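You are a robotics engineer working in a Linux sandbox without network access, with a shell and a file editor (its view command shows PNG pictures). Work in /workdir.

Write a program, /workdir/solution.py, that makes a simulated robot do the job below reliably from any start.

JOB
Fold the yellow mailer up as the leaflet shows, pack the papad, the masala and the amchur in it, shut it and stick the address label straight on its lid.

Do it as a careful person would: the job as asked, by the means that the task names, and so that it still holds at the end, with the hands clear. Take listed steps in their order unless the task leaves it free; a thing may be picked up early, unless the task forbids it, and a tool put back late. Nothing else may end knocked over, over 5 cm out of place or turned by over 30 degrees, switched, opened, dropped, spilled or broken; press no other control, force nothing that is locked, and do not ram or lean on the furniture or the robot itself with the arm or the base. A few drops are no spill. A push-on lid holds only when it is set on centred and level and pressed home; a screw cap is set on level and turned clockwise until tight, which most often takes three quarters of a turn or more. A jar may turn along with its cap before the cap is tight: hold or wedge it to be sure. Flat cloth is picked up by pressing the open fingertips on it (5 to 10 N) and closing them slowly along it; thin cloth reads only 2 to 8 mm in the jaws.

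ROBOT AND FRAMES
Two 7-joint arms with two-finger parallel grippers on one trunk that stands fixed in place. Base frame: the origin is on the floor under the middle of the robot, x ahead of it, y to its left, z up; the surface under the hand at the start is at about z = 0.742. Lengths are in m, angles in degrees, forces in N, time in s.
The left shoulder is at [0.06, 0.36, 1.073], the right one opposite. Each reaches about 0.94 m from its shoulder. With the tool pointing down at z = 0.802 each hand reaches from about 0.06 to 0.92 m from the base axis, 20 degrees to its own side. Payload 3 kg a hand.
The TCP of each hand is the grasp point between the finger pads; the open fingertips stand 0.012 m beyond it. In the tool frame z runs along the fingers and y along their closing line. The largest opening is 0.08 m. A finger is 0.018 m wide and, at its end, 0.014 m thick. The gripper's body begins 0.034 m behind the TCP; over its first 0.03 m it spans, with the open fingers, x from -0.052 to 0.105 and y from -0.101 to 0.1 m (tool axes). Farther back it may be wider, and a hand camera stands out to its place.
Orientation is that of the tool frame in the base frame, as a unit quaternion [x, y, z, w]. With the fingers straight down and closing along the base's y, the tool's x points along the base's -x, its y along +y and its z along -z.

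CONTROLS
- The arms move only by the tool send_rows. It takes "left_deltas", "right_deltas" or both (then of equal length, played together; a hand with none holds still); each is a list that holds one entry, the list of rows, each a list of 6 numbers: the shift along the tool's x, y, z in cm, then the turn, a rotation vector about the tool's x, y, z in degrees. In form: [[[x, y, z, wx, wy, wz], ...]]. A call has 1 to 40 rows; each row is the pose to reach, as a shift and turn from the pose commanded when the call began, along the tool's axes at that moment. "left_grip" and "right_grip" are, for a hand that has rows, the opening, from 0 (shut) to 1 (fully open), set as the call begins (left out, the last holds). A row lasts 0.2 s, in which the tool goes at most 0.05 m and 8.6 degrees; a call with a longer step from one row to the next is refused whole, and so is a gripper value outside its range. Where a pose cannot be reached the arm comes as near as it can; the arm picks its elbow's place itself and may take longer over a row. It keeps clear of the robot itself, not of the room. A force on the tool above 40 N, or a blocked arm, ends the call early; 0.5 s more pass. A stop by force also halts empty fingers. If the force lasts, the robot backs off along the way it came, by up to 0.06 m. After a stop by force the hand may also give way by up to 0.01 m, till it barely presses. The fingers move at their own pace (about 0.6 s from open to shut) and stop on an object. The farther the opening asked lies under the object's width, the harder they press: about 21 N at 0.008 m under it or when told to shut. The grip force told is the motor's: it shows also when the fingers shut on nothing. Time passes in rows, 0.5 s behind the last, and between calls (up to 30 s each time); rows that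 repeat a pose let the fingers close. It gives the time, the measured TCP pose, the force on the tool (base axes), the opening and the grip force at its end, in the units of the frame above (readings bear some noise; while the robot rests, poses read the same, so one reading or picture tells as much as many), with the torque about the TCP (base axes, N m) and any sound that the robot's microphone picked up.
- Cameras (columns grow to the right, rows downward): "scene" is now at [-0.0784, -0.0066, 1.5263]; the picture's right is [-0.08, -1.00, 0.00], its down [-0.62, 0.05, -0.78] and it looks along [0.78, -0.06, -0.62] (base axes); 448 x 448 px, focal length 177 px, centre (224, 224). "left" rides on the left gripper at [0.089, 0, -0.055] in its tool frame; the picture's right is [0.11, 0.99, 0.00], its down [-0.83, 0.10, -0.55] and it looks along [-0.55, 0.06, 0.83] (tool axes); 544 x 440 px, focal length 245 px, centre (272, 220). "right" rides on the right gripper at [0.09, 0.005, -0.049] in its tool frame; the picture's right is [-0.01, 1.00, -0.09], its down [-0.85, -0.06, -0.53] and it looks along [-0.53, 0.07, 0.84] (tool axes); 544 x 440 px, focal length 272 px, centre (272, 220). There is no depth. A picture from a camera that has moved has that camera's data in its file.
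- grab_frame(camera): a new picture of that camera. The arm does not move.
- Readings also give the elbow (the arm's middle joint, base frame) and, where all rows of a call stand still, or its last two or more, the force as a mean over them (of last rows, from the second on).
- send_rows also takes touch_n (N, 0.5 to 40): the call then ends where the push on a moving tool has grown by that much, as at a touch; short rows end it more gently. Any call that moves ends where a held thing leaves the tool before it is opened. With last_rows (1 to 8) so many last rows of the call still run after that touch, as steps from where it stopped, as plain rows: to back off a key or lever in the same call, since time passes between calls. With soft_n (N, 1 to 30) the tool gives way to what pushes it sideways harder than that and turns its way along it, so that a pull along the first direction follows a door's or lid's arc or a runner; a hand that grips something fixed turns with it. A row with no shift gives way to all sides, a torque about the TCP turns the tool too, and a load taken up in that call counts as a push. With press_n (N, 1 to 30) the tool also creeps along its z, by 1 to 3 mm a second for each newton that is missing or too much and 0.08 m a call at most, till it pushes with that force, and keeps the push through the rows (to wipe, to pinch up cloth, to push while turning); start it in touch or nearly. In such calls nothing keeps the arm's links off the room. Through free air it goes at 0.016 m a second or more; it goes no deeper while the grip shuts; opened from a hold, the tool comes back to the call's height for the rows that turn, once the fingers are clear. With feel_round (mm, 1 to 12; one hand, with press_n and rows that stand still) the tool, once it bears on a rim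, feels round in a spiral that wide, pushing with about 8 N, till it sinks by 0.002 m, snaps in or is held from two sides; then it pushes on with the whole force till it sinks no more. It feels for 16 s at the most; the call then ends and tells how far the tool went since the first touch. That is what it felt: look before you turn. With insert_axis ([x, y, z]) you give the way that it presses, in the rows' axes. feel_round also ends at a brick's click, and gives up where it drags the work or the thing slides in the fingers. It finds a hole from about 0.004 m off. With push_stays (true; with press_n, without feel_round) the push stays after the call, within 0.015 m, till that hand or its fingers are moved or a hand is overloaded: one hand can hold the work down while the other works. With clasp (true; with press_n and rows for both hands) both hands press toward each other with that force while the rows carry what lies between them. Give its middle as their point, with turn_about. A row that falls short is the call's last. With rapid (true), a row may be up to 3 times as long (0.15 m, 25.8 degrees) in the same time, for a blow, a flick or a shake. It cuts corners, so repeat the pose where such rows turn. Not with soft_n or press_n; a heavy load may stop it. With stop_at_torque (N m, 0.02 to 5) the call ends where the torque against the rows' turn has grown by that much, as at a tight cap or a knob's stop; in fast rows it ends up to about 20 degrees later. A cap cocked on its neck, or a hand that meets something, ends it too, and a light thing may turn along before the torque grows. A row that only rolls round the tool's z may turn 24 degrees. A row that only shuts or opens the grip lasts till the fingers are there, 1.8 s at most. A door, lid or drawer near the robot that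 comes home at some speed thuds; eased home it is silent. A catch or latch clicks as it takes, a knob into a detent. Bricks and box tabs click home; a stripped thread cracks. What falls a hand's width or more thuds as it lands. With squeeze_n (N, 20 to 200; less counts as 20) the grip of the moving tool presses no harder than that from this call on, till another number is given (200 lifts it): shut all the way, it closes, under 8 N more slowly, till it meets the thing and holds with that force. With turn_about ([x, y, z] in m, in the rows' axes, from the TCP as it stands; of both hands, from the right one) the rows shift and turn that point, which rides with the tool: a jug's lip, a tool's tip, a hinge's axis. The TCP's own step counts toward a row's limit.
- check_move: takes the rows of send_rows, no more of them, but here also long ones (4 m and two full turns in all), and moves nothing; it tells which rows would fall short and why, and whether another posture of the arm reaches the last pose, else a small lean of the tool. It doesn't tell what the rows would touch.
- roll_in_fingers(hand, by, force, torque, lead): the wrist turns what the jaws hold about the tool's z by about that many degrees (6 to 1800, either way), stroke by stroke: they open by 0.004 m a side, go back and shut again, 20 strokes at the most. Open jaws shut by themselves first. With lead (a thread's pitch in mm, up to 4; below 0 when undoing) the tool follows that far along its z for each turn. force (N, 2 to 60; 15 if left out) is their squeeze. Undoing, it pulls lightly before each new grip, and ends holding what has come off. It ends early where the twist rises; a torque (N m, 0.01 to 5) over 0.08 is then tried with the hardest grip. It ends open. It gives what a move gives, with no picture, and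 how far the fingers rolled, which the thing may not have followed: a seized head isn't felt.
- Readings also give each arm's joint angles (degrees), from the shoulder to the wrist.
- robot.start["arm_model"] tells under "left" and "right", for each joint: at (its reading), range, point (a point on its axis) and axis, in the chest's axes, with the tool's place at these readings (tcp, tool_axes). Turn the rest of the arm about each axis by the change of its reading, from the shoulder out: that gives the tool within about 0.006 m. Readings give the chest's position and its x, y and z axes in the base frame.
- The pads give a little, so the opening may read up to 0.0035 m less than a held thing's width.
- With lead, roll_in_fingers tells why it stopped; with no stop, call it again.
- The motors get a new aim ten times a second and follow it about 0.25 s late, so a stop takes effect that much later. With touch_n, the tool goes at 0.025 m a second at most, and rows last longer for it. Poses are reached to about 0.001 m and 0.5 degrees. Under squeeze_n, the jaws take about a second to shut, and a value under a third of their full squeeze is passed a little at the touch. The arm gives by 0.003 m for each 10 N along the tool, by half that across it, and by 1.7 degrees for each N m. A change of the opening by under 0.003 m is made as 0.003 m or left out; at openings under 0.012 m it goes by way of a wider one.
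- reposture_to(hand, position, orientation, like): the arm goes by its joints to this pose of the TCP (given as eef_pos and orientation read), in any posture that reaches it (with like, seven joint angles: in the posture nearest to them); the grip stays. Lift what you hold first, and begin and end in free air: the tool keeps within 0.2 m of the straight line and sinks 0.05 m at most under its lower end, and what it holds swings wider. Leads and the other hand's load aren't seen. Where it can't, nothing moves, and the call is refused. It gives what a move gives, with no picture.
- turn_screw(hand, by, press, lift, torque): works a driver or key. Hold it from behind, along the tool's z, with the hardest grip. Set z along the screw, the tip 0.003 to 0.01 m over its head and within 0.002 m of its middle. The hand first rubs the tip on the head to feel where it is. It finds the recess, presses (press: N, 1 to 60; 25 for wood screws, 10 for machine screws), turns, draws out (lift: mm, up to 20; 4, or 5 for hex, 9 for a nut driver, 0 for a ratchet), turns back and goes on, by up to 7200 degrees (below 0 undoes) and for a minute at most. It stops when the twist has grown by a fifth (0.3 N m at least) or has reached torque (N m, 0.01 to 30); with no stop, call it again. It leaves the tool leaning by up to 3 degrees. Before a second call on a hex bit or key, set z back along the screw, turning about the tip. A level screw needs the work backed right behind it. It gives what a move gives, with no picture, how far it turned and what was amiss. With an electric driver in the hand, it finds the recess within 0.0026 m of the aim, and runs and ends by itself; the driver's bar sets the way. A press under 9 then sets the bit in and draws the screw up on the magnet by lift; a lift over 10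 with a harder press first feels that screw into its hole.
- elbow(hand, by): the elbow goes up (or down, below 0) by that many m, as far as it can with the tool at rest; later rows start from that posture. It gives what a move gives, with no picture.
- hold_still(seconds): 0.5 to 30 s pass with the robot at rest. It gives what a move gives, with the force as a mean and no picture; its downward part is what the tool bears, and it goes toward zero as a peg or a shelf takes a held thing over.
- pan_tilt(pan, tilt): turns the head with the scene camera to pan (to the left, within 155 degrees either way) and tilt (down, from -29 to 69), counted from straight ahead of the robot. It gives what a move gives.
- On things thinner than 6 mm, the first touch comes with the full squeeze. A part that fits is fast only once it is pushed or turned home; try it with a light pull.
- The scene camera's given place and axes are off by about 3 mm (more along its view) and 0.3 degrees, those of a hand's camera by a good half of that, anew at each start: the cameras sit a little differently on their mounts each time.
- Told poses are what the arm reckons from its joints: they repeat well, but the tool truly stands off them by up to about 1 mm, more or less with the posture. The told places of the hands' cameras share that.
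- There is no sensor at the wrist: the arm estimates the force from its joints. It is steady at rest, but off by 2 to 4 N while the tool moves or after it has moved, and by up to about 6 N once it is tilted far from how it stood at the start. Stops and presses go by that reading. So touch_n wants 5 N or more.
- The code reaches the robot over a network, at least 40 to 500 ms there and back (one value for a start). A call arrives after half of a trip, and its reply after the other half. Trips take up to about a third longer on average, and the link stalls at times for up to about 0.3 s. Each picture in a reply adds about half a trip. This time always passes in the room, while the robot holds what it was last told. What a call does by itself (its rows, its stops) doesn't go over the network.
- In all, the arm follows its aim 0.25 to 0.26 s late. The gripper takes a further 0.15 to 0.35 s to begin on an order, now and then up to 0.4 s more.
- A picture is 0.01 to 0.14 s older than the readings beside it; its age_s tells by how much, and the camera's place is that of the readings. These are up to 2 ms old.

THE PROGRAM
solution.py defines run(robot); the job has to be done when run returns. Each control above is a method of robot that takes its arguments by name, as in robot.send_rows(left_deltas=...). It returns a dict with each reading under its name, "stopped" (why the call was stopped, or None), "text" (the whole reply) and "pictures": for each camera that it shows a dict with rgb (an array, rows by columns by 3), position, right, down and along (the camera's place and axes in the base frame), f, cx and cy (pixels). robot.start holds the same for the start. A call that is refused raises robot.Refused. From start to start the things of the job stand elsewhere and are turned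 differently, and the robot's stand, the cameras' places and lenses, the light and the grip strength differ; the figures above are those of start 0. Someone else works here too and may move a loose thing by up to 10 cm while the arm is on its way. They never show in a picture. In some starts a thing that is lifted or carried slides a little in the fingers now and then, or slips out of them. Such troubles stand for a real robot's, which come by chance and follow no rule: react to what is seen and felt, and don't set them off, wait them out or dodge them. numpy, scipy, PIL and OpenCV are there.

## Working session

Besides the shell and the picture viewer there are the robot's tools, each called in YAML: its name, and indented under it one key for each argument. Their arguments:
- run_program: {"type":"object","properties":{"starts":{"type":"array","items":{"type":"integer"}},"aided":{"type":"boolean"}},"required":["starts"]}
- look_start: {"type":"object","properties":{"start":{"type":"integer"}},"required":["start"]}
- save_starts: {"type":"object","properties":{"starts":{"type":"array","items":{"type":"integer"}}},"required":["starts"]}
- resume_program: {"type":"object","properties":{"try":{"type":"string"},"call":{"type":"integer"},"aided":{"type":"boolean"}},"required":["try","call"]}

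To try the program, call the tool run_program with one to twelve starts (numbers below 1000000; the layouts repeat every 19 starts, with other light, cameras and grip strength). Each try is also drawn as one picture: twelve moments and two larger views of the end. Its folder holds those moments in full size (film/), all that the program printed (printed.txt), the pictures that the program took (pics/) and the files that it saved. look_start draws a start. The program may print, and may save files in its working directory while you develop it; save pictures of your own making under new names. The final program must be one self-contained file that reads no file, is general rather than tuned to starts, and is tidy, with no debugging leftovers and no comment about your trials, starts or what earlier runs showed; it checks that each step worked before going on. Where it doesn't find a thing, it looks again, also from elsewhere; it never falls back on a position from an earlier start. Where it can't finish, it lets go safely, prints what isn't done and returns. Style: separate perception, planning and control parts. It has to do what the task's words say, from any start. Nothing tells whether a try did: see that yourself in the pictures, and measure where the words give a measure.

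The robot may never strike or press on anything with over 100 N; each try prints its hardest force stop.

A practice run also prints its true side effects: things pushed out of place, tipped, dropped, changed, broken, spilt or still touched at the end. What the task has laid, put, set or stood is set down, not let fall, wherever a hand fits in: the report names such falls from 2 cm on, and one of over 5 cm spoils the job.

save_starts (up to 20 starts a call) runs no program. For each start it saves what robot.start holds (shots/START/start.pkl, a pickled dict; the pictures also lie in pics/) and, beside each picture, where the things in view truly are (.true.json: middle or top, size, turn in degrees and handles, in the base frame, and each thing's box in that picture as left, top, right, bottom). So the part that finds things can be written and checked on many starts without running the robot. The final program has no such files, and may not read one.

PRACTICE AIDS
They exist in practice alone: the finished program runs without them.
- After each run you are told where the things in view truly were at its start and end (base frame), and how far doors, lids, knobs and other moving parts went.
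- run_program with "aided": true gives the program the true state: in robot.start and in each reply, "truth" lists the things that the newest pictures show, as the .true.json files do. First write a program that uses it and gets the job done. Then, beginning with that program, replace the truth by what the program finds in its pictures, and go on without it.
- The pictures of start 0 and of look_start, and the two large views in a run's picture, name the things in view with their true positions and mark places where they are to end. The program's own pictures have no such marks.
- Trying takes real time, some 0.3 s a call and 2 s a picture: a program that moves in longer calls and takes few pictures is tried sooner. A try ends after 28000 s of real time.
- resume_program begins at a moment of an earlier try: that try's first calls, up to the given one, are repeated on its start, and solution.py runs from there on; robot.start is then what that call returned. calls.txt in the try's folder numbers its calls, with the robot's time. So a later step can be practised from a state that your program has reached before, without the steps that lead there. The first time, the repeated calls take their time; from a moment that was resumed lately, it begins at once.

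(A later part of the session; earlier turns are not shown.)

View /workdir/tmp/ov0.png

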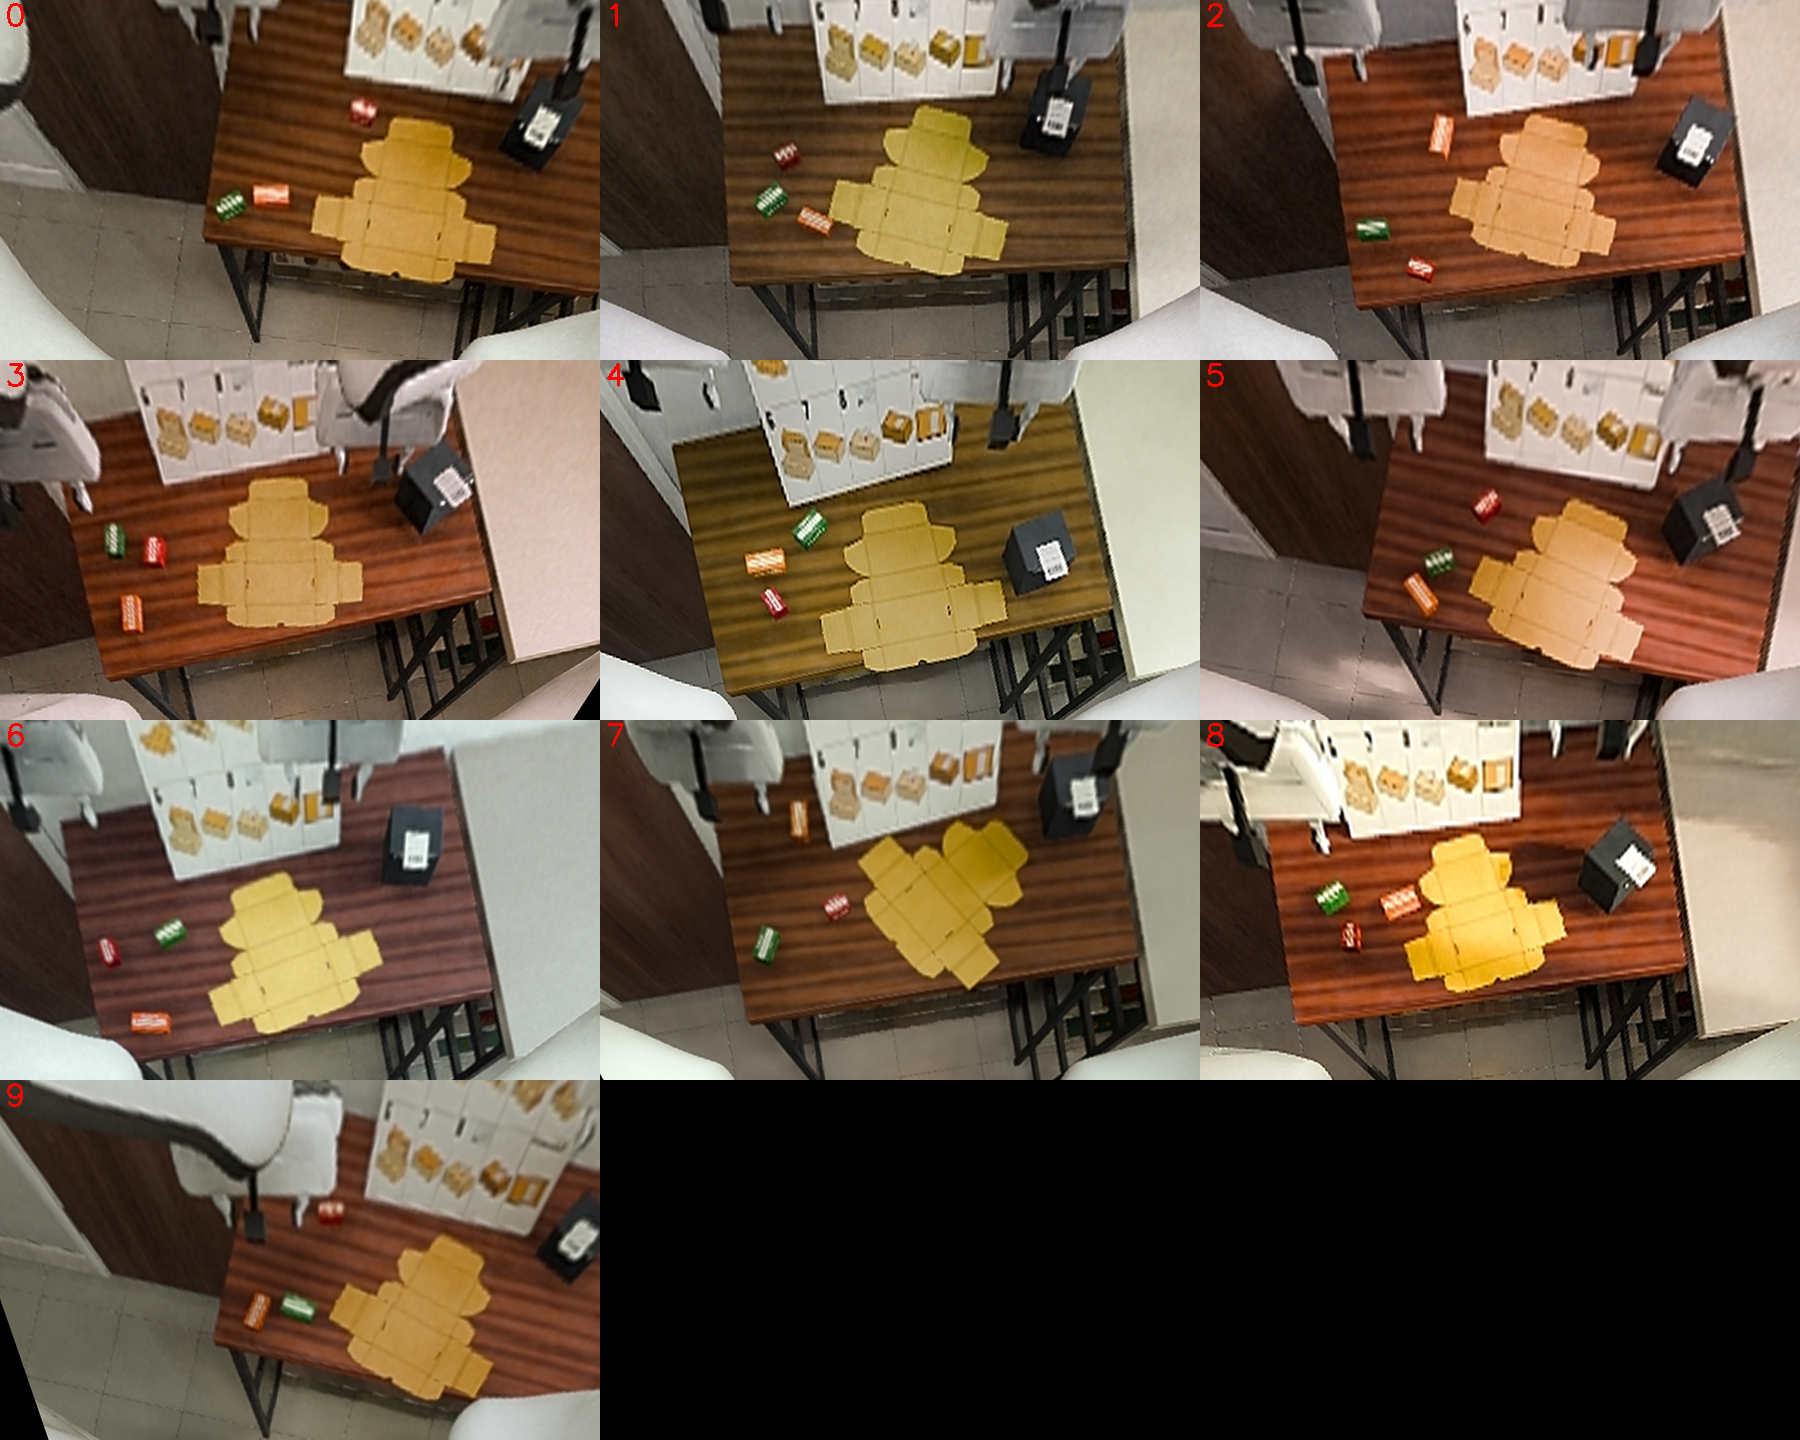

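View /workdir/tmp/ov1.png

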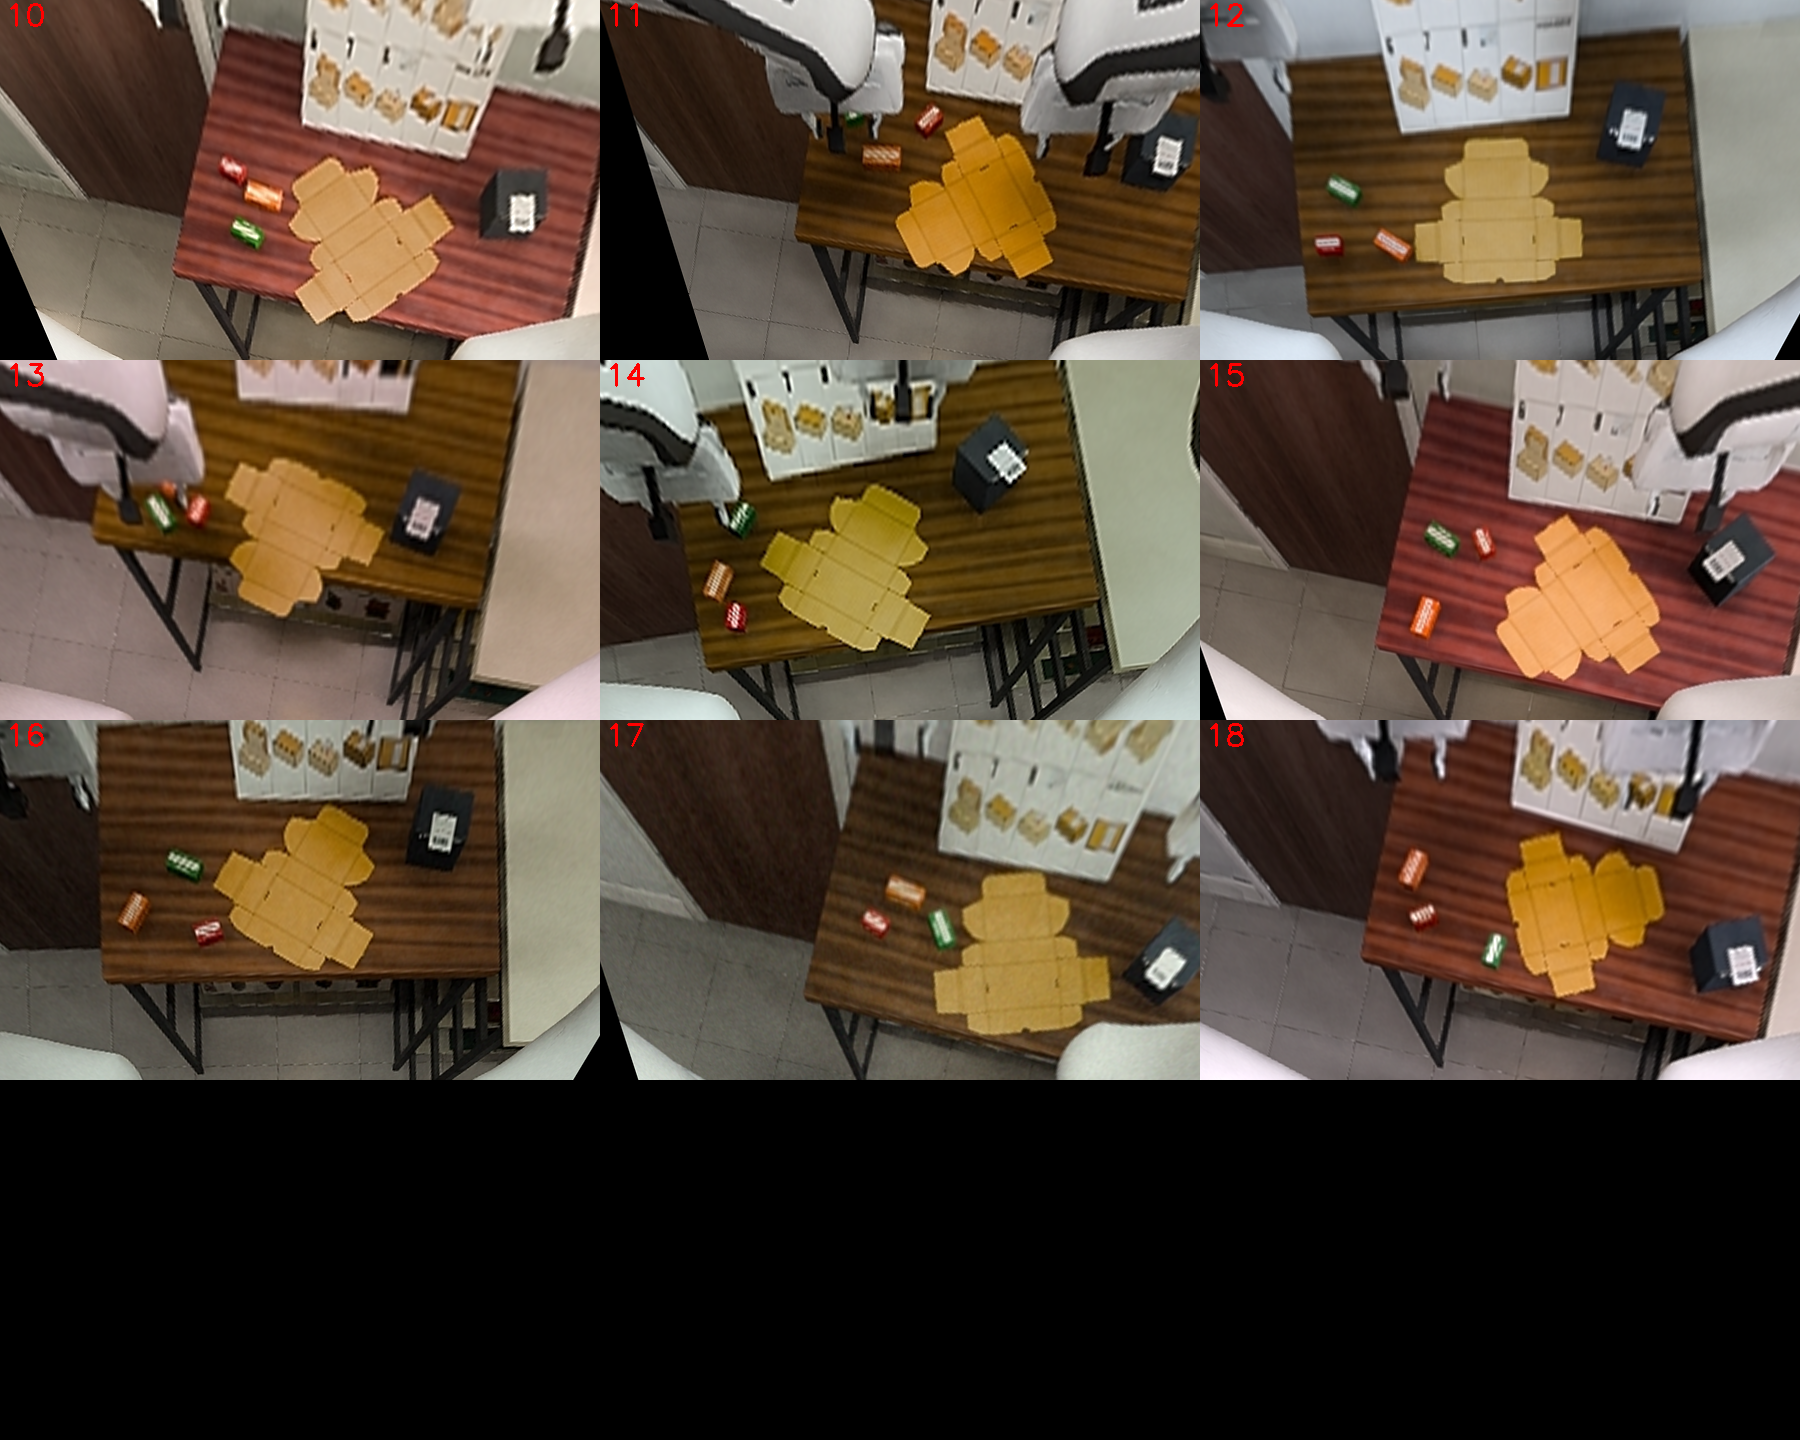

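```bash
cd /workdir && python3 -c "
import json,glob
allk={}
for s in range(19):
    T={}
    for f in glob.glob(f'shots/{s}/pics/*.true.json'):
        for t in json.load(open(f))['things']: T[t['name']]=t
    print('---',s)
    for n,t in T.items():
        allk[n]=t
        if 'moves' not in t: print('  ',n,t.get('centre',t.get('top')),t['size'],t['yaw'],t.get('tilt'),t.get('foot_top_z'))
for n,t in sorted(allk.items()): print(t)
"
```

```text
--- 0
   yellow mailer [0.52, -0.26, 0.744] [0.189, 0.105, 0.003] -100.0 0 [0.742, 0.745]
   papad [0.598, 0.066, 0.751] [0.084, 0.04, 0.018] 90.0 0 [0.742, 0.76]
   yellow mailer inside [0.524, -0.261, 0.745] [0.144, 0.078] -100.0 None None
   masala [0.574, 0.168, 0.752] [0.07, 0.037, 0.02] -62.0 0 [0.742, 0.762]
   amchur [0.802, -0.16, 0.753] [0.057, 0.038, 0.021] -111.0 0 [0.742, 0.763]
   address label [0.692, -0.547, 0.818] [0.05, 0.075, 0.0] -119.0 0 [0.817, 0.818]
--- 1
   yellow mailer [0.55, -0.05, 0.743] [0.176, 0.109, 0.003] -104.0 0 [0.741, 0.744]
   papad [0.538, 0.202, 0.75] [0.078, 0.037, 0.017] 65.0 0 [0.741, 0.759]
   yellow mailer inside [0.555, -0.051, 0.744] [0.131, 0.082] -104.0 None None
   masala [0.59, 0.313, 0.751] [0.075, 0.04, 0.02] -50.0 0 [0.741, 0.761]
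   amchur [0.7, 0.273, 0.751] [0.055, 0.037, 0.02] 118.0 0 [0.741, 0.761]
   address label [0.724, -0.361, 0.817] [0.05, 0.075, 0.0] -104.0 0 [0.816, 0.817]
   label feeder [0.768, -0.372, 0.779] [0.12, 0.118, 0.075] -104.0 0 [0.741, 0.816]
--- 2
   yellow mailer [0.556, -0.086, 0.736] [0.19, 0.101, 0.003] -105.0 0 [0.734, 0.737]
   papad [0.75, 0.143, 0.743] [0.087, 0.041, 0.017] 168.0 0 [0.734, 0.751]
   yellow mailer inside [0.56, -0.087, 0.737] [0.146, 0.074] -105.0 None None
   masala [0.517, 0.314, 0.745] [0.073, 0.039, 0.021] 95.0 0 [0.734, 0.756]
   amchur [0.418, 0.195, 0.744] [0.059, 0.04, 0.02] 73.0 0 [0.734, 0.754]
   address label [0.656, -0.449, 0.81] [0.05, 0.075, 0.0] -117.0 0 [0.809, 0.81]
--- 3
   yellow mailer [0.543, 0.049, 0.739] [0.177, 0.106, 0.003] -89.0 0 [0.737, 0.74]
   papad [0.458, 0.416, 0.747] [0.083, 0.039, 0.019] 4.0 0 [0.737, 0.756]
   yellow mailer inside [0.547, 0.049, 0.74] [0.132, 0.079] -89.0 None None
   masala [0.639, 0.458, 0.747] [0.07, 0.037, 0.019] 0.0 0 [0.737, 0.757]
   amchur [0.612, 0.359, 0.747] [0.062, 0.041, 0.02] 178.0 0 [0.737, 0.757]
   address label [0.703, -0.347, 0.813] [0.05, 0.075, 0.0] -51.0 0 [0.812, 0.813]
   label feeder [0.738, -0.319, 0.775] [0.12, 0.118, 0.075] -51.0 0 [0.737, 0.812]
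--- 4
   yellow mailer [0.449, -0.037, 0.738] [0.193, 0.108, 0.003] -79.0 0 [0.736, 0.739]
   papad [0.577, 0.329, 0.745] [0.092, 0.043, 0.018] -80.0 0 [0.736, 0.754]
   yellow mailer inside [0.454, -0.036, 0.739] [0.149, 0.082] -79.0 None None
   masala [0.659, 0.22, 0.747] [0.079, 0.042, 0.021] -43.0 0 [0.736, 0.757]
   amchur [0.477, 0.308, 0.747] [0.059, 0.039, 0.021] 34.0 0 [0.736, 0.757]
   address label [0.526, -0.348, 0.812] [0.05, 0.075, 0.0] -70.0 0 [0.811, 0.812]
   label feeder [0.569, -0.333, 0.774] [0.12, 0.118, 0.075] -70.0 0 [0.736, 0.811]
--- 5
   yellow mailer [0.464, -0.139, 0.745] [0.195, 0.108, 0.003] -114.0 0 [0.744, 0.747]
   papad [0.498, 0.193, 0.752] [0.088, 0.041, 0.017] -143.0 0 [0.744, 0.761]
   yellow mailer inside [0.468, -0.141, 0.747] [0.15, 0.082] -114.0 None None
   masala [0.576, 0.148, 0.753] [0.07, 0.038, 0.019] -70.0 0 [0.744, 0.763]
   amchur [0.711, 0.032, 0.754] [0.063, 0.042, 0.02] 131.0 0 [0.744, 0.764]
   address label [0.599, -0.498, 0.819] [0.05, 0.075, 0.0] -63.0 0 [0.819, 0.82]
   label feeder [0.64, -0.477, 0.781] [0.12, 0.118, 0.075] -63.0 0 [0.744, 0.819]
--- 6
   yellow mailer [0.46, 0.011, 0.733] [0.189, 0.101, 0.003] -69.0 0 [0.731, 0.734]
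   papad [0.34, 0.372, 0.741] [0.087, 0.041, 0.019] -91.0 0 [0.731, 0.751]
   yellow mailer inside [0.464, 0.012, 0.734] [0.145, 0.075] -69.0 None None
   masala [0.564, 0.322, 0.742] [0.069, 0.037, 0.02] 120.0 0 [0.731, 0.752]
   amchur [0.515, 0.475, 0.742] [0.056, 0.037, 0.021] -163.0 0 [0.731, 0.753]
   address label [0.7, -0.266, 0.807] [0.05, 0.075, 0.0] -93.0 0 [0.806, 0.807]
--- 7
   yellow mailer [0.618, -0.073, 0.737] [0.164, 0.113, 0.003] -139.0 0 [0.735, 0.738]
   papad [0.833, 0.246, 0.745] [0.08, 0.038, 0.019] -178.0 0 [0.735, 0.754]
   yellow mailer inside [0.621, -0.077, 0.738] [0.12, 0.086] -139.0 None None
   masala [0.527, 0.329, 0.745] [0.077, 0.041, 0.02] -19.0 0 [0.735, 0.755]
   amchur [0.623, 0.155, 0.745] [0.057, 0.038, 0.02] -63.0 0 [0.735, 0.755]
   address label [0.811, -0.42, 0.811] [0.05, 0.075, 0.0] -82.0 0 [0.81, 0.811]
--- 8
   yellow mailer [0.551, 0.026, 0.733] [0.164, 0.108, 0.003] -74.0 0 [0.732, 0.735]
   papad [0.637, 0.237, 0.741] [0.085, 0.04, 0.018] -68.0 0 [0.732, 0.75]
   yellow mailer inside [0.555, 0.027, 0.735] [0.119, 0.081] -74.0 None None
   masala [0.648, 0.404, 0.742] [0.07, 0.038, 0.021] 126.0 0 [0.732, 0.753]
   amchur [0.548, 0.358, 0.742] [0.057, 0.038, 0.021] -1.0 0 [0.732, 0.752]
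   address label [0.659, -0.322, 0.807] [0.05, 0.075, 0.0] -44.0 0 [0.807, 0.808]
   label feeder [0.691, -0.289, 0.769] [0.12, 0.118, 0.075] -44.0 0 [0.732, 0.807]
--- 9
   yellow mailer [0.451, -0.283, 0.737] [0.168, 0.108, 0.003] -119.0 0 [0.735, 0.738]
   papad [0.514, 0.102, 0.744] [0.081, 0.038, 0.017] 157.0 0 [0.735, 0.753]
   yellow mailer inside [0.455, -0.285, 0.738] [0.123, 0.081] -119.0 None None
   masala [0.525, -0.001, 0.745] [0.079, 0.042, 0.019] -111.0 0 [0.735, 0.754]
   amchur [0.764, -0.08, 0.746] [0.059, 0.04, 0.021] 90.0 0 [0.735, 0.756]
   address label [0.633, -0.643, 0.811] [0.05, 0.075, 0.0] -130.0 0 [0.81, 0.811]
--- 10
   yellow mailer [0.453, -0.186, 0.732] [0.17, 0.109, 0.003] -55.0 0 [0.731, 0.734]
   papad [0.606, 0.092, 0.739] [0.086, 0.04, 0.017] 74.0 0 [0.731, 0.748]
   yellow mailer inside [0.457, -0.184, 0.734] [0.125, 0.082] -55.0 None None
   masala [0.515, 0.133, 0.741] [0.073, 0.039, 0.02] -119.0 0 [0.731, 0.751]
   amchur [0.669, 0.17, 0.741] [0.056, 0.038, 0.021] 61.0 0 [0.731, 0.752]
   address label [0.511, -0.513, 0.806] [0.05, 0.075, 0.0] -91.0 0 [0.806, 0.807]
   label feeder [0.556, -0.514, 0.768] [0.12, 0.118, 0.075] -91.0 0 [0.731, 0.806]
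--- 11
   yellow mailer [0.6, -0.261, 0.74] [0.174, 0.106, 0.003] 27.0 0 [0.738, 0.741]
   papad [0.69, 0.031, 0.748] [0.09, 0.043, 0.019] 87.0 0 [0.738, 0.757]
   yellow mailer inside [0.599, -0.257, 0.741] [0.13, 0.08] 27.0 None None
   masala [0.817, 0.105, 0.749] [0.08, 0.043, 0.021] -166.0 0 [0.738, 0.759]
   amchur [0.78, -0.087, 0.748] [0.061, 0.041, 0.019] 135.0 0 [0.738, 0.757]
   address label [0.629, -0.625, 0.814] [0.05, 0.075, 0.0] -101.0 0 [0.813, 0.814]
--- 12
   yellow mailer [0.499, 0.002, 0.74] [0.19, 0.102, 0.003] -89.0 0 [0.739, 0.742]
   papad [0.478, 0.264, 0.748] [0.083, 0.039, 0.018] 58.0 0 [0.739, 0.757]
   yellow mailer inside [0.503, 0.002, 0.742] [0.145, 0.076] -89.0 None None
   masala [0.614, 0.383, 0.749] [0.074, 0.039, 0.021] -118.0 0 [0.739, 0.759]
   amchur [0.48, 0.421, 0.749] [0.059, 0.04, 0.021] 93.0 0 [0.739, 0.76]
   address label [0.695, -0.302, 0.814] [0.05, 0.075, 0.0] -103.0 0 [0.814, 0.815]
   label feeder [0.739, -0.311, 0.776] [0.12, 0.118, 0.075] -103.0 0 [0.739, 0.814]
--- 13
   yellow mailer [0.721, -0.013, 0.733] [0.171, 0.105, 0.003] 64.0 0 [0.732, 0.735]
   papad [0.802, 0.337, 0.741] [0.091, 0.043, 0.019] 59.0 0 [0.732, 0.75]
   yellow mailer inside [0.717, -0.012, 0.735] [0.127, 0.078] 64.0 None None
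   masala [0.71, 0.343, 0.742] [0.079, 0.042, 0.021] -147.0 0 [0.732, 0.753]
   amchur [0.718, 0.251, 0.742] [0.056, 0.038, 0.02] -22.0 0 [0.732, 0.752]
   address label [0.636, -0.282, 0.807] [0.05, 0.075, 0.0] -111.0 0 [0.807, 0.808]
   label feeder [0.678, -0.298, 0.769] [0.12, 0.118, 0.075] -111.0 0 [0.732, 0.807]
--- 14
   yellow mailer [0.519, 0.13, 0.75] [0.181, 0.106, 0.003] -119.0 0 [0.749, 0.752]
   papad [0.534, 0.441, 0.757] [0.084, 0.04, 0.017] -22.0 0 [0.749, 0.766]
   yellow mailer inside [0.523, 0.128, 0.752] [0.136, 0.079] -119.0 None None
   masala [0.685, 0.381, 0.759] [0.07, 0.037, 0.02] 148.0 0 [0.749, 0.769]
   amchur [0.445, 0.396, 0.758] [0.057, 0.038, 0.019] -7.0 0 [0.749, 0.768]
   address label [0.748, -0.248, 0.824] [0.05, 0.075, 0.0] -48.0 0 [0.824, 0.825]
--- 15
   yellow mailer [0.492, -0.24, 0.749] [0.185, 0.108, 0.003] 34.0 0 [0.748, 0.751]
   papad [0.432, 0.181, 0.757] [0.088, 0.041, 0.017] 159.0 0 [0.748, 0.765]
   yellow mailer inside [0.489, -0.236, 0.751] [0.141, 0.081] 34.0 None None
   masala [0.62, 0.139, 0.757] [0.077, 0.041, 0.019] -125.0 0 [0.748, 0.767]
   amchur [0.61, 0.037, 0.758] [0.057, 0.038, 0.02] -157.0 0 [0.748, 0.768]
   address label [0.507, -0.499, 0.823] [0.05, 0.075, 0.0] -143.0 0 [0.823, 0.824]
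--- 16
   yellow mailer [0.62, 0.014, 0.743] [0.163, 0.112, 0.003] -120.0 0 [0.742, 0.745]
   papad [0.606, 0.406, 0.75] [0.083, 0.039, 0.018] 152.0 0 [0.742, 0.759]
   yellow mailer inside [0.624, 0.012, 0.745] [0.119, 0.085] -120.0 None None
   masala [0.721, 0.282, 0.751] [0.081, 0.043, 0.019] 67.0 0 [0.742, 0.761]
   amchur [0.557, 0.223, 0.752] [0.063, 0.042, 0.02] 109.0 0 [0.742, 0.762]
   address label [0.732, -0.323, 0.817] [0.05, 0.075, 0.0] -100.0 0 [0.816, 0.817]
   label feeder [0.777, -0.331, 0.779] [0.12, 0.118, 0.075] -100.0 0 [0.742, 0.817]
--- 17
   yellow mailer [0.421, -0.297, 0.748] [0.183, 0.11, 0.003] -85.0 0 [0.746, 0.749]
   papad [0.637, -0.011, 0.756] [0.084, 0.04, 0.019] -112.0 0 [0.746, 0.766]
   yellow mailer inside [0.426, -0.297, 0.749] [0.139, 0.084] -85.0 None None
   masala [0.548, -0.099, 0.757] [0.078, 0.042, 0.02] 20.0 0 [0.746, 0.767]
   amchur [0.563, 0.06, 0.757] [0.056, 0.037, 0.02] -123.0 0 [0.746, 0.767]
   address label [0.411, -0.587, 0.822] [0.05, 0.075, 0.0] -130.0 0 [0.821, 0.822]
   label feeder [0.446, -0.617, 0.784] [0.12, 0.118, 0.075] -130.0 0 [0.746, 0.821]
--- 18
   yellow mailer [0.598, -0.146, 0.749] [0.164, 0.106, 0.003] -167.0 0 [0.748, 0.751]
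   papad [0.704, 0.206, 0.756] [0.082, 0.038, 0.017] -25.0 0 [0.748, 0.764]
   yellow mailer inside [0.599, -0.15, 0.751] [0.12, 0.079] -167.0 None None
   masala [0.504, 0.01, 0.757] [0.069, 0.037, 0.019] 159.0 0 [0.748, 0.766]
   amchur [0.587, 0.18, 0.758] [0.059, 0.039, 0.02] 114.0 0 [0.748, 0.768]
   address label [0.419, -0.544, 0.823] [0.05, 0.075, 0.0] -79.0 0 [0.822, 0.823]
{'name': 'address label', 'centre': [0.419, -0.544, 0.823], 'size': [0.05, 0.075, 0.0], 'yaw': -79.0, 'tilt': 0, 'foot_top_z': [0.822, 0.823]}
{'name': 'amchur', 'centre': [0.587, 0.18, 0.758], 'size': [0.059, 0.039, 0.02], 'yaw': 114.0, 'tilt': 0, 'foot_top_z': [0.748, 0.768], 'box': [269, 127, 317, 172]}
{'name': 'label feeder', 'centre': [0.446, -0.617, 0.784], 'size': [0.12, 0.118, 0.075], 'yaw': -130.0, 'tilt': 0, 'foot_top_z': [0.746, 0.821]}
{'name': 'masala', 'centre': [0.504, 0.01, 0.757], 'size': [0.069, 0.037, 0.019], 'yaw': 159.0, 'tilt': 0, 'foot_top_z': [0.748, 0.766], 'box': [137, 41, 181, 117]}
{'name': 'papad', 'centre': [0.704, 0.206, 0.756], 'size': [0.082, 0.038, 0.017], 'yaw': -25.0, 'tilt': 0, 'foot_top_z': [0.748, 0.764], 'box': [282, 191, 325, 239]}
{'name': 'yellow mailer', 'centre': [0.598, -0.146, 0.749], 'size': [0.164, 0.106, 0.003], 'yaw': -167.0, 'tilt': 0, 'foot_top_z': [0.748, 0.751], 'box': [0, 80, 132, 209]}
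{'name': 'yellow mailer back wall', 'centre': [0.616, -0.223, 0.749], 'moves': 'turns', 'axis': [-0.97, -0.23, 0.0], 'pivot': [0.61, -0.197, 0.749], 'now': -0.0, 'shut_open': [90.0, 0.0], 'box': [0, 125, 69, 214]}
{'name': 'yellow mailer front wall', 'centre': [0.58, -0.068, 0.749], 'moves': 'turns', 'axis': [0.97, 0.23, 0.0], 'pivot': [0.586, -0.094, 0.749], 'now': 0.0, 'shut_open': [90.0, 0.0], 'box': [60, 71, 162, 194]}
{'name': 'yellow mailer inside', 'top': [0.599, -0.15, 0.751], 'size': [0.12, 0.079], 'yaw': -167.0}
{'name': 'yellow mailer left back ear', 'centre': [0.354, -0.239, 0.749], 'handles': [[0.341, -0.251, 0.749]], 'moves': 'turns', 'axis': [-0.57, 0.83, 0.0], 'pivot': [0.372, -0.224, 0.749], 'now': 0.0, 'shut_open': [90.0, 0.0]}
{'name': 'yellow mailer left front ear', 'centre': [0.443, -0.369, 0.749], 'handles': [[0.427, -0.376, 0.749]], 'moves': 'turns', 'axis': [-0.57, 0.83, 0.0], 'pivot': [0.464, -0.357, 0.749], 'now': -0.0, 'shut_open': [90.0, 0.0]}
{'name': 'yellow mailer left inner wall', 'centre': [0.345, -0.34, 0.749], 'handles': [[0.33, -0.35, 0.749]], 'moves': 'turns', 'axis': [-0.57, 0.83, 0.0], 'pivot': [0.366, -0.326, 0.749], 'now': 0.0, 'shut_open': [90.0, 0.0]}
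{'name': 'yellow mailer left lid wing', 'centre': [0.319, -0.166, 0.749], 'handles': [[0.299, -0.166, 0.749]], 'moves': 'turns', 'axis': [-0.57, 0.83, 0.0], 'pivot': [0.336, -0.157, 0.749], 'now': 0.0, 'shut_open': [90.0, 0.0]}
{'name': 'yellow mailer left outer wall', 'centre': [0.393, -0.307, 0.749], 'moves': 'turns', 'axis': [-0.57, 0.83, 0.0], 'pivot': [0.415, -0.292, 0.749], 'now': -0.0, 'shut_open': [90.0, 0.0]}
{'name': 'yellow mailer left wall top', 'centre': [0.369, -0.324, 0.749], 'moves': 'turns', 'axis': [-0.57, 0.83, 0.0], 'pivot': [0.372, -0.322, 0.749], 'now': -0.0, 'shut_open': [90.0, 0.0]}
{'name': 'yellow mailer lid', 'centre': [0.634, -0.3, 0.749], 'moves': 'turns', 'axis': [-0.97, -0.23, 0.0], 'pivot': [0.622, -0.249, 0.749], 'now': -0.0, 'shut_open': [90.0, 0.0], 'box': [0, 173, 35, 217]}
{'name': 'yellow mailer right back ear', 'centre': [0.517, -0.245, 0.749], 'handles': [[0.499, -0.246, 0.749]], 'moves': 'turns', 'axis': [-0.23, 0.97, 0.0], 'pivot': [0.54, -0.242, 0.749], 'now': 0.0, 'shut_open': [90.0, 0.0]}
{'name': 'yellow mailer right front ear', 'centre': [0.481, -0.092, 0.749], 'handles': [[0.465, -0.099, 0.749]], 'moves': 'turns', 'axis': [-0.23, 0.97, 0.0], 'pivot': [0.503, -0.085, 0.749], 'now': -0.0, 'shut_open': [90.0, 0.0], 'box': [34, 25, 99, 82]}
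{'name': 'yellow mailer right inner wall', 'centre': [0.434, -0.184, 0.749], 'handles': [[0.416, -0.188, 0.749]], 'moves': 'turns', 'axis': [-0.23, 0.97, 0.0], 'pivot': [0.459, -0.178, 0.749], 'now': -0.0, 'shut_open': [90.0, 0.0], 'box': [0, 0, 17, 21]}
{'name': 'yellow mailer right lid wing', 'centre': [0.546, -0.32, 0.749], 'handles': [[0.531, -0.335, 0.749]], 'moves': 'turns', 'axis': [-0.23, 0.97, 0.0], 'pivot': [0.564, -0.314, 0.749], 'now': 0.0, 'shut_open': [90.0, 0.0]}
{'name': 'yellow mailer right outer wall', 'centre': [0.492, -0.17, 0.749], 'moves': 'turns', 'axis': [-0.23, 0.97, 0.0], 'pivot': [0.518, -0.164, 0.749], 'now': -0.0, 'shut_open': [90.0, 0.0], 'box': [0, 23, 59, 95]}
{'name': 'yellow mailer right wall top', 'centre': [0.462, -0.177, 0.749], 'moves': 'turns', 'axis': [-0.23, 0.97, 0.0], 'pivot': [0.466, -0.176, 0.749], 'now': -0.0, 'shut_open': [90.0, 0.0], 'box': [0, 17, 21, 31]}
{'name': 'yellow mailer tuck flap', 'centre': [0.651, -0.372, 0.749], 'handles': [[0.654, -0.387, 0.749]], 'moves': 'turns', 'axis': [-0.97, -0.23, 0.0], 'pivot': [0.646, -0.35, 0.749], 'now': -0.0, 'shut_open': [90.0, 0.0]}
```

```bash
mkdir -p /workdir/dev && cd /workdir && cat > dev/base.py <<'EOF'
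import math, json, time
import numpy as np
import cv2
from scipy.spatial.transform import Rotation as Rot, Slerp

def unit(v):
    v = np.asarray(v, float)
    return v / np.linalg.norm(v)

def frame_zy(z, y):
    z = unit(z); y = np.asarray(y, float); y = unit(y - z * (y @ z))
    return np.column_stack([np.cross(y, z), y, z])

def frame_zx(z, x):
    z = unit(z); x = np.asarray(x, float); x = unit(x - z * (x @ z))
    return np.column_stack([x, np.cross(z, x), z])

def rot(axis, deg):
    return Rot.from_rotvec(unit(axis) * math.radians(deg)).as_matrix()

DOWN = frame_zy([0, 0, -1], [0, 1, 0])

class Bot:
    def __init__(s, robot):
        s.r = robot; s.last = robot.start
        s.cmd = {h: s.meas(h) for h in ('left', 'right')}
    def meas(s, h):
        return np.array(s.last[h + '_eef_pos']), Rot.from_quat(s.last[h + '_orientation']).as_matrix()
    def force(s, h):
        return np.array(s.last[h + '_force'])
    def rows(s, h, poses):
        p0, R0 = s.cmd[h]
        return [[*map(float, R0.T @ (p - p0) * 100), *map(float, np.degrees(Rot.from_matrix(R0.T @ R).as_rotvec()))] for p, R in poses]
    def move(s, left=None, right=None, step=0.04, turn=8.0, grip=None, hold=0, **kw):
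        ways = {h: ([w] if isinstance(w, tuple) else list(w)) for h, w in (('left', left), ('right', right)) if w is not None}
        n = max(len(w) for w in ways.values())
        dense = {h: [] for h in ways}
        prev = {h: s.cmd[h] for h in ways}
        for i in range(n):
            tgt = {h: w[min(i, len(w) - 1)] for h, w in ways.items()}
            tgt = {h: (np.asarray(t[0], float), t[1]) for h, t in tgt.items()}
            k = 1
            for h in ways:
                d = np.linalg.norm(tgt[h][0] - prev[h][0]); a = np.degrees(Rot.from_matrix(prev[h][1].T @ tgt[h][1]).magnitude())
                k = max(k, math.ceil(d / step - 1e-6), math.ceil(a / turn - 1e-6))
            for h in ways:
                rv = Rot.from_matrix(prev[h][1].T @ tgt[h][1]).as_rotvec()
                for j in range(1, k + 1):
                    dense[h].append((prev[h][0] + (tgt[h][0] - prev[h][0]) * j / k, prev[h][1] @ Rot.from_rotvec(rv * j / k).as_matrix()))
            prev = tgt
        for h in ways: dense[h] += [dense[h][-1]] * hold
        N = len(next(iter(dense.values())))
        i = 0
        while i < N:
            j = min(N, i + 40)
            for h in ways:
                for m in range(i, j):
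                    if Rot.from_matrix(s.cmd[h][1].T @ dense[h][m][1]).magnitude() > 2.6:
                        j = m; break
            a = dict(kw)
            for h in ways:
                a[h + '_deltas'] = [s.rows(h, dense[h][i:j])]
                if grip and h in grip: a[h + '_grip'] = float(grip[h])
            s.last = s.r.send_rows(**a)
            for h in ways: s.cmd[h] = dense[h][j - 1]
            if s.last['stopped']:
                print('STOP', s.last['stopped'])
                for h in ways: s.cmd[h] = s.meas(h)
                break
            for h in ways:
                e = np.linalg.norm(s.meas(h)[0] - s.cmd[h][0])
                if e > 0.004: print('off', h, round(e, 4), s.last['text'][:400])
            i = j
        return s.last
EOF
cat > dev/e1.py <<'EOF'
import pickle
def cam_pose(b, h, start, pos, along, up):
    pic = start['pictures'][h]
    p = np.array(start[h+'_eef_pos']); R = Rot.from_quat(start[h+'_orientation']).as_matrix()
    C = np.column_stack([pic['right'], pic['down'], pic['along']])
    Ct = R.T @ C; ct = R.T @ (pic['position'] - p)
    Cw = frame_zy(along, -np.asarray(up, float))
    Rw = Rot.from_matrix(Cw @ Ct.T).as_matrix()
    return np.asarray(pos) - Rw @ ct, Rw

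def run(robot):
    b = Bot(robot); st = robot.start
    print([a for a in dir(robot) if not a.startswith('_')])
    t=time.time()
    r = b.move(right=cam_pose(b,'right',st,[0.66,-0.29,1.05],[0.8,-0.15,-0.5],[0,0,-1]), left=(np.array([0.5,0.35,1.0]),DOWN))
    print(r['text']); print(r.keys(), r['pictures'].keys(), time.time()-t)
    for y in (-0.2,-0.32,-0.44):
        for z in (1.0, 0.9):
            r = b.move(right=cam_pose(b,'right',st,[0.72+0.18*(y+0.3)+(z-0.9)*0.3,y,z],[0.8,-0.15,-0.4],[0,0,-1]))
            print(r['pictures'].keys(), time.time()-t)
    r = b.move(right=cam_pose(b,'right',st,[0.56,-0.27,1.1],[0.01,0,-1],[-1,0,0]))
    print(r['text']); print(r['truth'])
    for x,y in ((0.5,-0.4),(0.55,-0.13),(0.68,-0.3),(0.44,-0.25)):
        r = b.move(right=cam_pose(b,'right',st,[x,y,0.9],[0.01,0,-1],[-1,0,0]))
    r = b.move(right=cam_pose(b,'right',st,[0.55,-0.47,1.0],[0.5,-0.25,-0.6],[0,0,-1]))
    r = b.move(right=cam_pose(b,'right',st,[0.56,-0.58,0.90],[0.8,0.1,-0.6],[0,0,-1]))
    r = robot.grab_frame(camera='scene'); print(r.keys(), r['text'], time.time()-t)
    r = robot.hold_still(seconds=0.5); print(r.keys(), r['text'], time.time()-t)
    r = robot.check_move(right_deltas=[[[0,0,-5,0,0,0],[-80,0,0,0,0,0]]]); print(r, time.time()-t)
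EOF
cat dev/base.py dev/e1.py > solution.py
```

```text
(no output)
```

run_program:
  starts: [0]
  aided: true

```text
start 0: the program ran to its end; ended at 31 s after 17 calls; force stops 0; side effects: none; picture: runs/003_start0/film.png
truly, at the start (base frame, m): yellow mailer middle [0.52, -0.26, 0.744], turned -100.0 degrees; papad middle [0.598, 0.066, 0.751], turned 90.0 degrees; yellow mailer inside top [0.524, -0.261, 0.745], turned -100.0 degrees; masala middle [0.574, 0.168, 0.752], turned -62.0 degrees; amchur middle [0.802, -0.16, 0.753], turned -111.0 degrees; address label middle [0.692, -0.547, 0.818], turned -119.0 degrees; yellow mailer right back ear middle [0.58, -0.388, 0.744], turned to 0.0 degrees (shut 90.0, open 0.0); yellow mailer right outer wall middle [0.497, -0.384, 0.744], turned to -0.0 degrees (shut 90.0, open 0.0); yellow mailer right wall top middle [0.491, -0.419, 0.744], turned to -0.0 degrees (shut 90.0, open 0.0); yellow mailer right inner wall middle [0.485, -0.452, 0.744], turned to -0.0 degrees (shut 90.0, open 0.0); yellow mailer back wall middle [0.603, -0.276, 0.744], turned to -0.0 degrees (shut 90.0, open 0.0); yellow mailer right lid wing middle [0.665, -0.395, 0.744], turned to 0.0 degrees (shut 90.0, open 0.0); yellow mailer right front ear middle [0.418, -0.358, 0.744], turned to -0.0 degrees (shut 90.0, open 0.0); yellow mailer lid middle [0.683, -0.291, 0.744], turned to -0.0 degrees (shut 90.0, open 0.0); yellow mailer front wall middle [0.438, -0.245, 0.744], turned to -0.0 degrees (shut 90.0, open 0.0); yellow mailer left inner wall middle [0.555, -0.069, 0.744], turned to -0.0 degrees (shut 90.0, open 0.0)
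truly, at the end (base frame, m): yellow mailer middle [0.52, -0.26, 0.744], turned -100.0 degrees; papad middle [0.598, 0.066, 0.751], turned 90.0 degrees; yellow mailer inside top [0.524, -0.261, 0.745], turned -100.0 degrees; masala middle [0.574, 0.168, 0.752], turned -62.0 degrees; amchur middle [0.802, -0.16, 0.753], turned -111.0 degrees; address label middle [0.692, -0.547, 0.818], turned -119.0 degrees; label feeder middle [0.732, -0.569, 0.78], turned -119.0 degrees; yellow mailer right lid wing middle [0.665, -0.395, 0.744], turned to 0.0 degrees (shut 90.0, open 0.0); yellow mailer right back ear middle [0.58, -0.388, 0.744], turned to 0.0 degrees (shut 90.0, open 0.0); yellow mailer right inner wall middle [0.485, -0.452, 0.744], turned to -0.0 degrees (shut 90.0, open 0.0); yellow mailer right outer wall middle [0.497, -0.384, 0.744], turned to -0.0 degrees (shut 90.0, open 0.0); yellow mailer lid middle [0.683, -0.291, 0.744], turned to -0.0 degrees (shut 90.0, open 0.0); yellow mailer tuck flap middle [0.761, -0.305, 0.744], turned to -0.0 degrees (shut 90.0, open 0.0); yellow mailer back wall middle [0.603, -0.276, 0.744], turned to -0.0 degrees (shut 90.0, open 0.0); yellow mailer right front ear middle [0.418, -0.358, 0.744], turned to -0.0 degrees (shut 90.0, open 0.0); mailer leaflet middle [0.966, -0.34, 0.875], turned -99.0 degrees
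truly, parts that move: yellow mailer right back ear turns from 90 (shut) to 0 (open) degrees: 0 at the start, 0 to 0 on the way, 0 at the end; yellow mailer right outer wall turns from 90 (shut) to 0 (open) degrees: -0 at the start, -0 to -0 on the way, -0 at the end; yellow mailer right wall top turns from 90 (shut) to 0 (open) degrees: -0 at the start, -0 to -0 on the way, -0 at the end; yellow mailer right inner wall turns from 90 (shut) to 0 (open) degrees: -0 at the start, -0 to -0 on the way, -0 at the end; yellow mailer back wall turns from 90 (shut) to 0 (open) degrees: -0 at the start, -0 to -0 on the way, -0 at the end; yellow mailer right lid wing turns from 90 (shut) to 0 (open) degrees: 0 at the start, 0 to 0 on the way, 0 at the end; yellow mailer right front ear turns from 90 (shut) to 0 (open) degrees: -0 at the start, -0 to -0 on the way, -0 at the end; yellow mailer lid turns from 90 (shut) to 0 (open) degrees: -0 at the start, -0 to -0 on the way, -0 at the end
asala', 'centre': [0.574, 0.168, 0.752], 'size': [0.07, 0.037, 0.02], 'yaw': -62.0, 'tilt': 0, 'foot_top_z': [0.742, 0.762]}, {'name': 'amchur', 'centre': [0.802, -0.16, 0.753], 'size': [0.057, 0.038, 0.021], 'yaw': -111.0, 'tilt': 0, 'foot_top_z': [0.742, 0.763]}, {'name': 'address label', 'centre': [0.692, -0.547, 0.818], 'size': [0.05, 0.075, 0.0], 'yaw': -119.0, 'tilt': 0, 'foot_top_z': [0.817, 0.818]}, {'name': 'label feeder', 'centre': [0.732, -0.569, 0.78], 'size': [0.12, 0.118, 0.075], 'yaw': -119.0, 'tilt': 0, 'foot_top_z': [0.742, 0.817]}, {'name': 'yellow mailer right lid wing', 'centre': [0.665, -0.395, 0.744], 'handles': [[0.671, -0.419, 0.744]], 'moves': 'turns', 'axis': [-0.98, 0.18, 0.0], 'pivot': [0.667, -0.372, 0.744], 'now': 0.0, 'shut_open': [90.0, 0.0]}, {'name': 'yellow mailer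 right back ear', 'centre': [0.58, -0.388, 0.744], 'handles': [[0.573, -0.404, 0.744]], 'moves': 'turns', 'axis': [-0.98, 0.18, 0.0], 'pivot': [0.587, -0.365, 0.744], 'now': 0.0, 'shut_open': [90.0, 0.0]}, {'name': 'yellow mailer right inner wall', 'centre': [0.485, -0.452, 0.744], 'handles': [[0.48, -0.475, 0.744]], 'moves': 'turns', 'axis': [-0.98, 0.18, 0.0], 'pivot': [0.49, -0.422, 0.744], 'now': -0.0, 'shut_open': [90.0, 0.0]}, {'name': 'yellow mailer right wall top', 'centre': [0.491, -0.419, 0.744], 'moves': 'turns', 'axis': [-0.98, 0.18, 0.0], 'pivot': [0.491, -0.415, 0.744], 'now': -0.0, 'shut_open': [90.0, 0.0]}, {'name': 'yellow mailer right outer wall', 'centre': [0.497, -0.384, 0.744], 'moves': 'turns', 'axis': [-0.98, 0.18, 0.0], 'pivot': [0.503, -0.353, 0.744], 'now': -0.0, 'shut_open': [90.0, 0.0]}, {'name': 'yellow mailer lid', 'centre': [0.683, -0.291, 0.744], 'moves': 'turns', 'axis': [-0.18, -0.98, 0.0], 'pivot': [0.633, -0.281, 0.744], 'now': -0.0, 'shut_open': [90.0, 0.0]}, {'name': 'yellow mailer tuck flap', 'centre': [0.761, -0.305, 0.744], 'handles': [[0.78, -0.308, 0.744]], 'moves': 'turns', 'axis': [-0.18, -0.98, 0.0], 'pivot': [0.733, -0.3, 0.744], 'now': -0.0, 'shut_open': [90.0, 0.0]}, {'name': 'yellow mailer back wall', 'centre': [0.603, -0.276, 0.744], 'moves': 'turns', 'axis': [-0.18, -0.98, 0.0], 'pivot': [0.572, -0.27, 0.744], 'now': -0.0, 'shut_open': [90.0, 0.0]}, {'name': 'yellow mailer right front ear', 'centre': [0.418, -0.358, 0.744], 'handles': [[0.419, -0.375, 0.744]], 'moves': 'turns', 'axis': [-0.98, 0.18, 0.0], 'pivot': [0.42, -0.335, 0.744], 'now': -0.0, 'shut_open': [90.0, 0.0]}], 'pictures': {}} 17.809092044830322
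```

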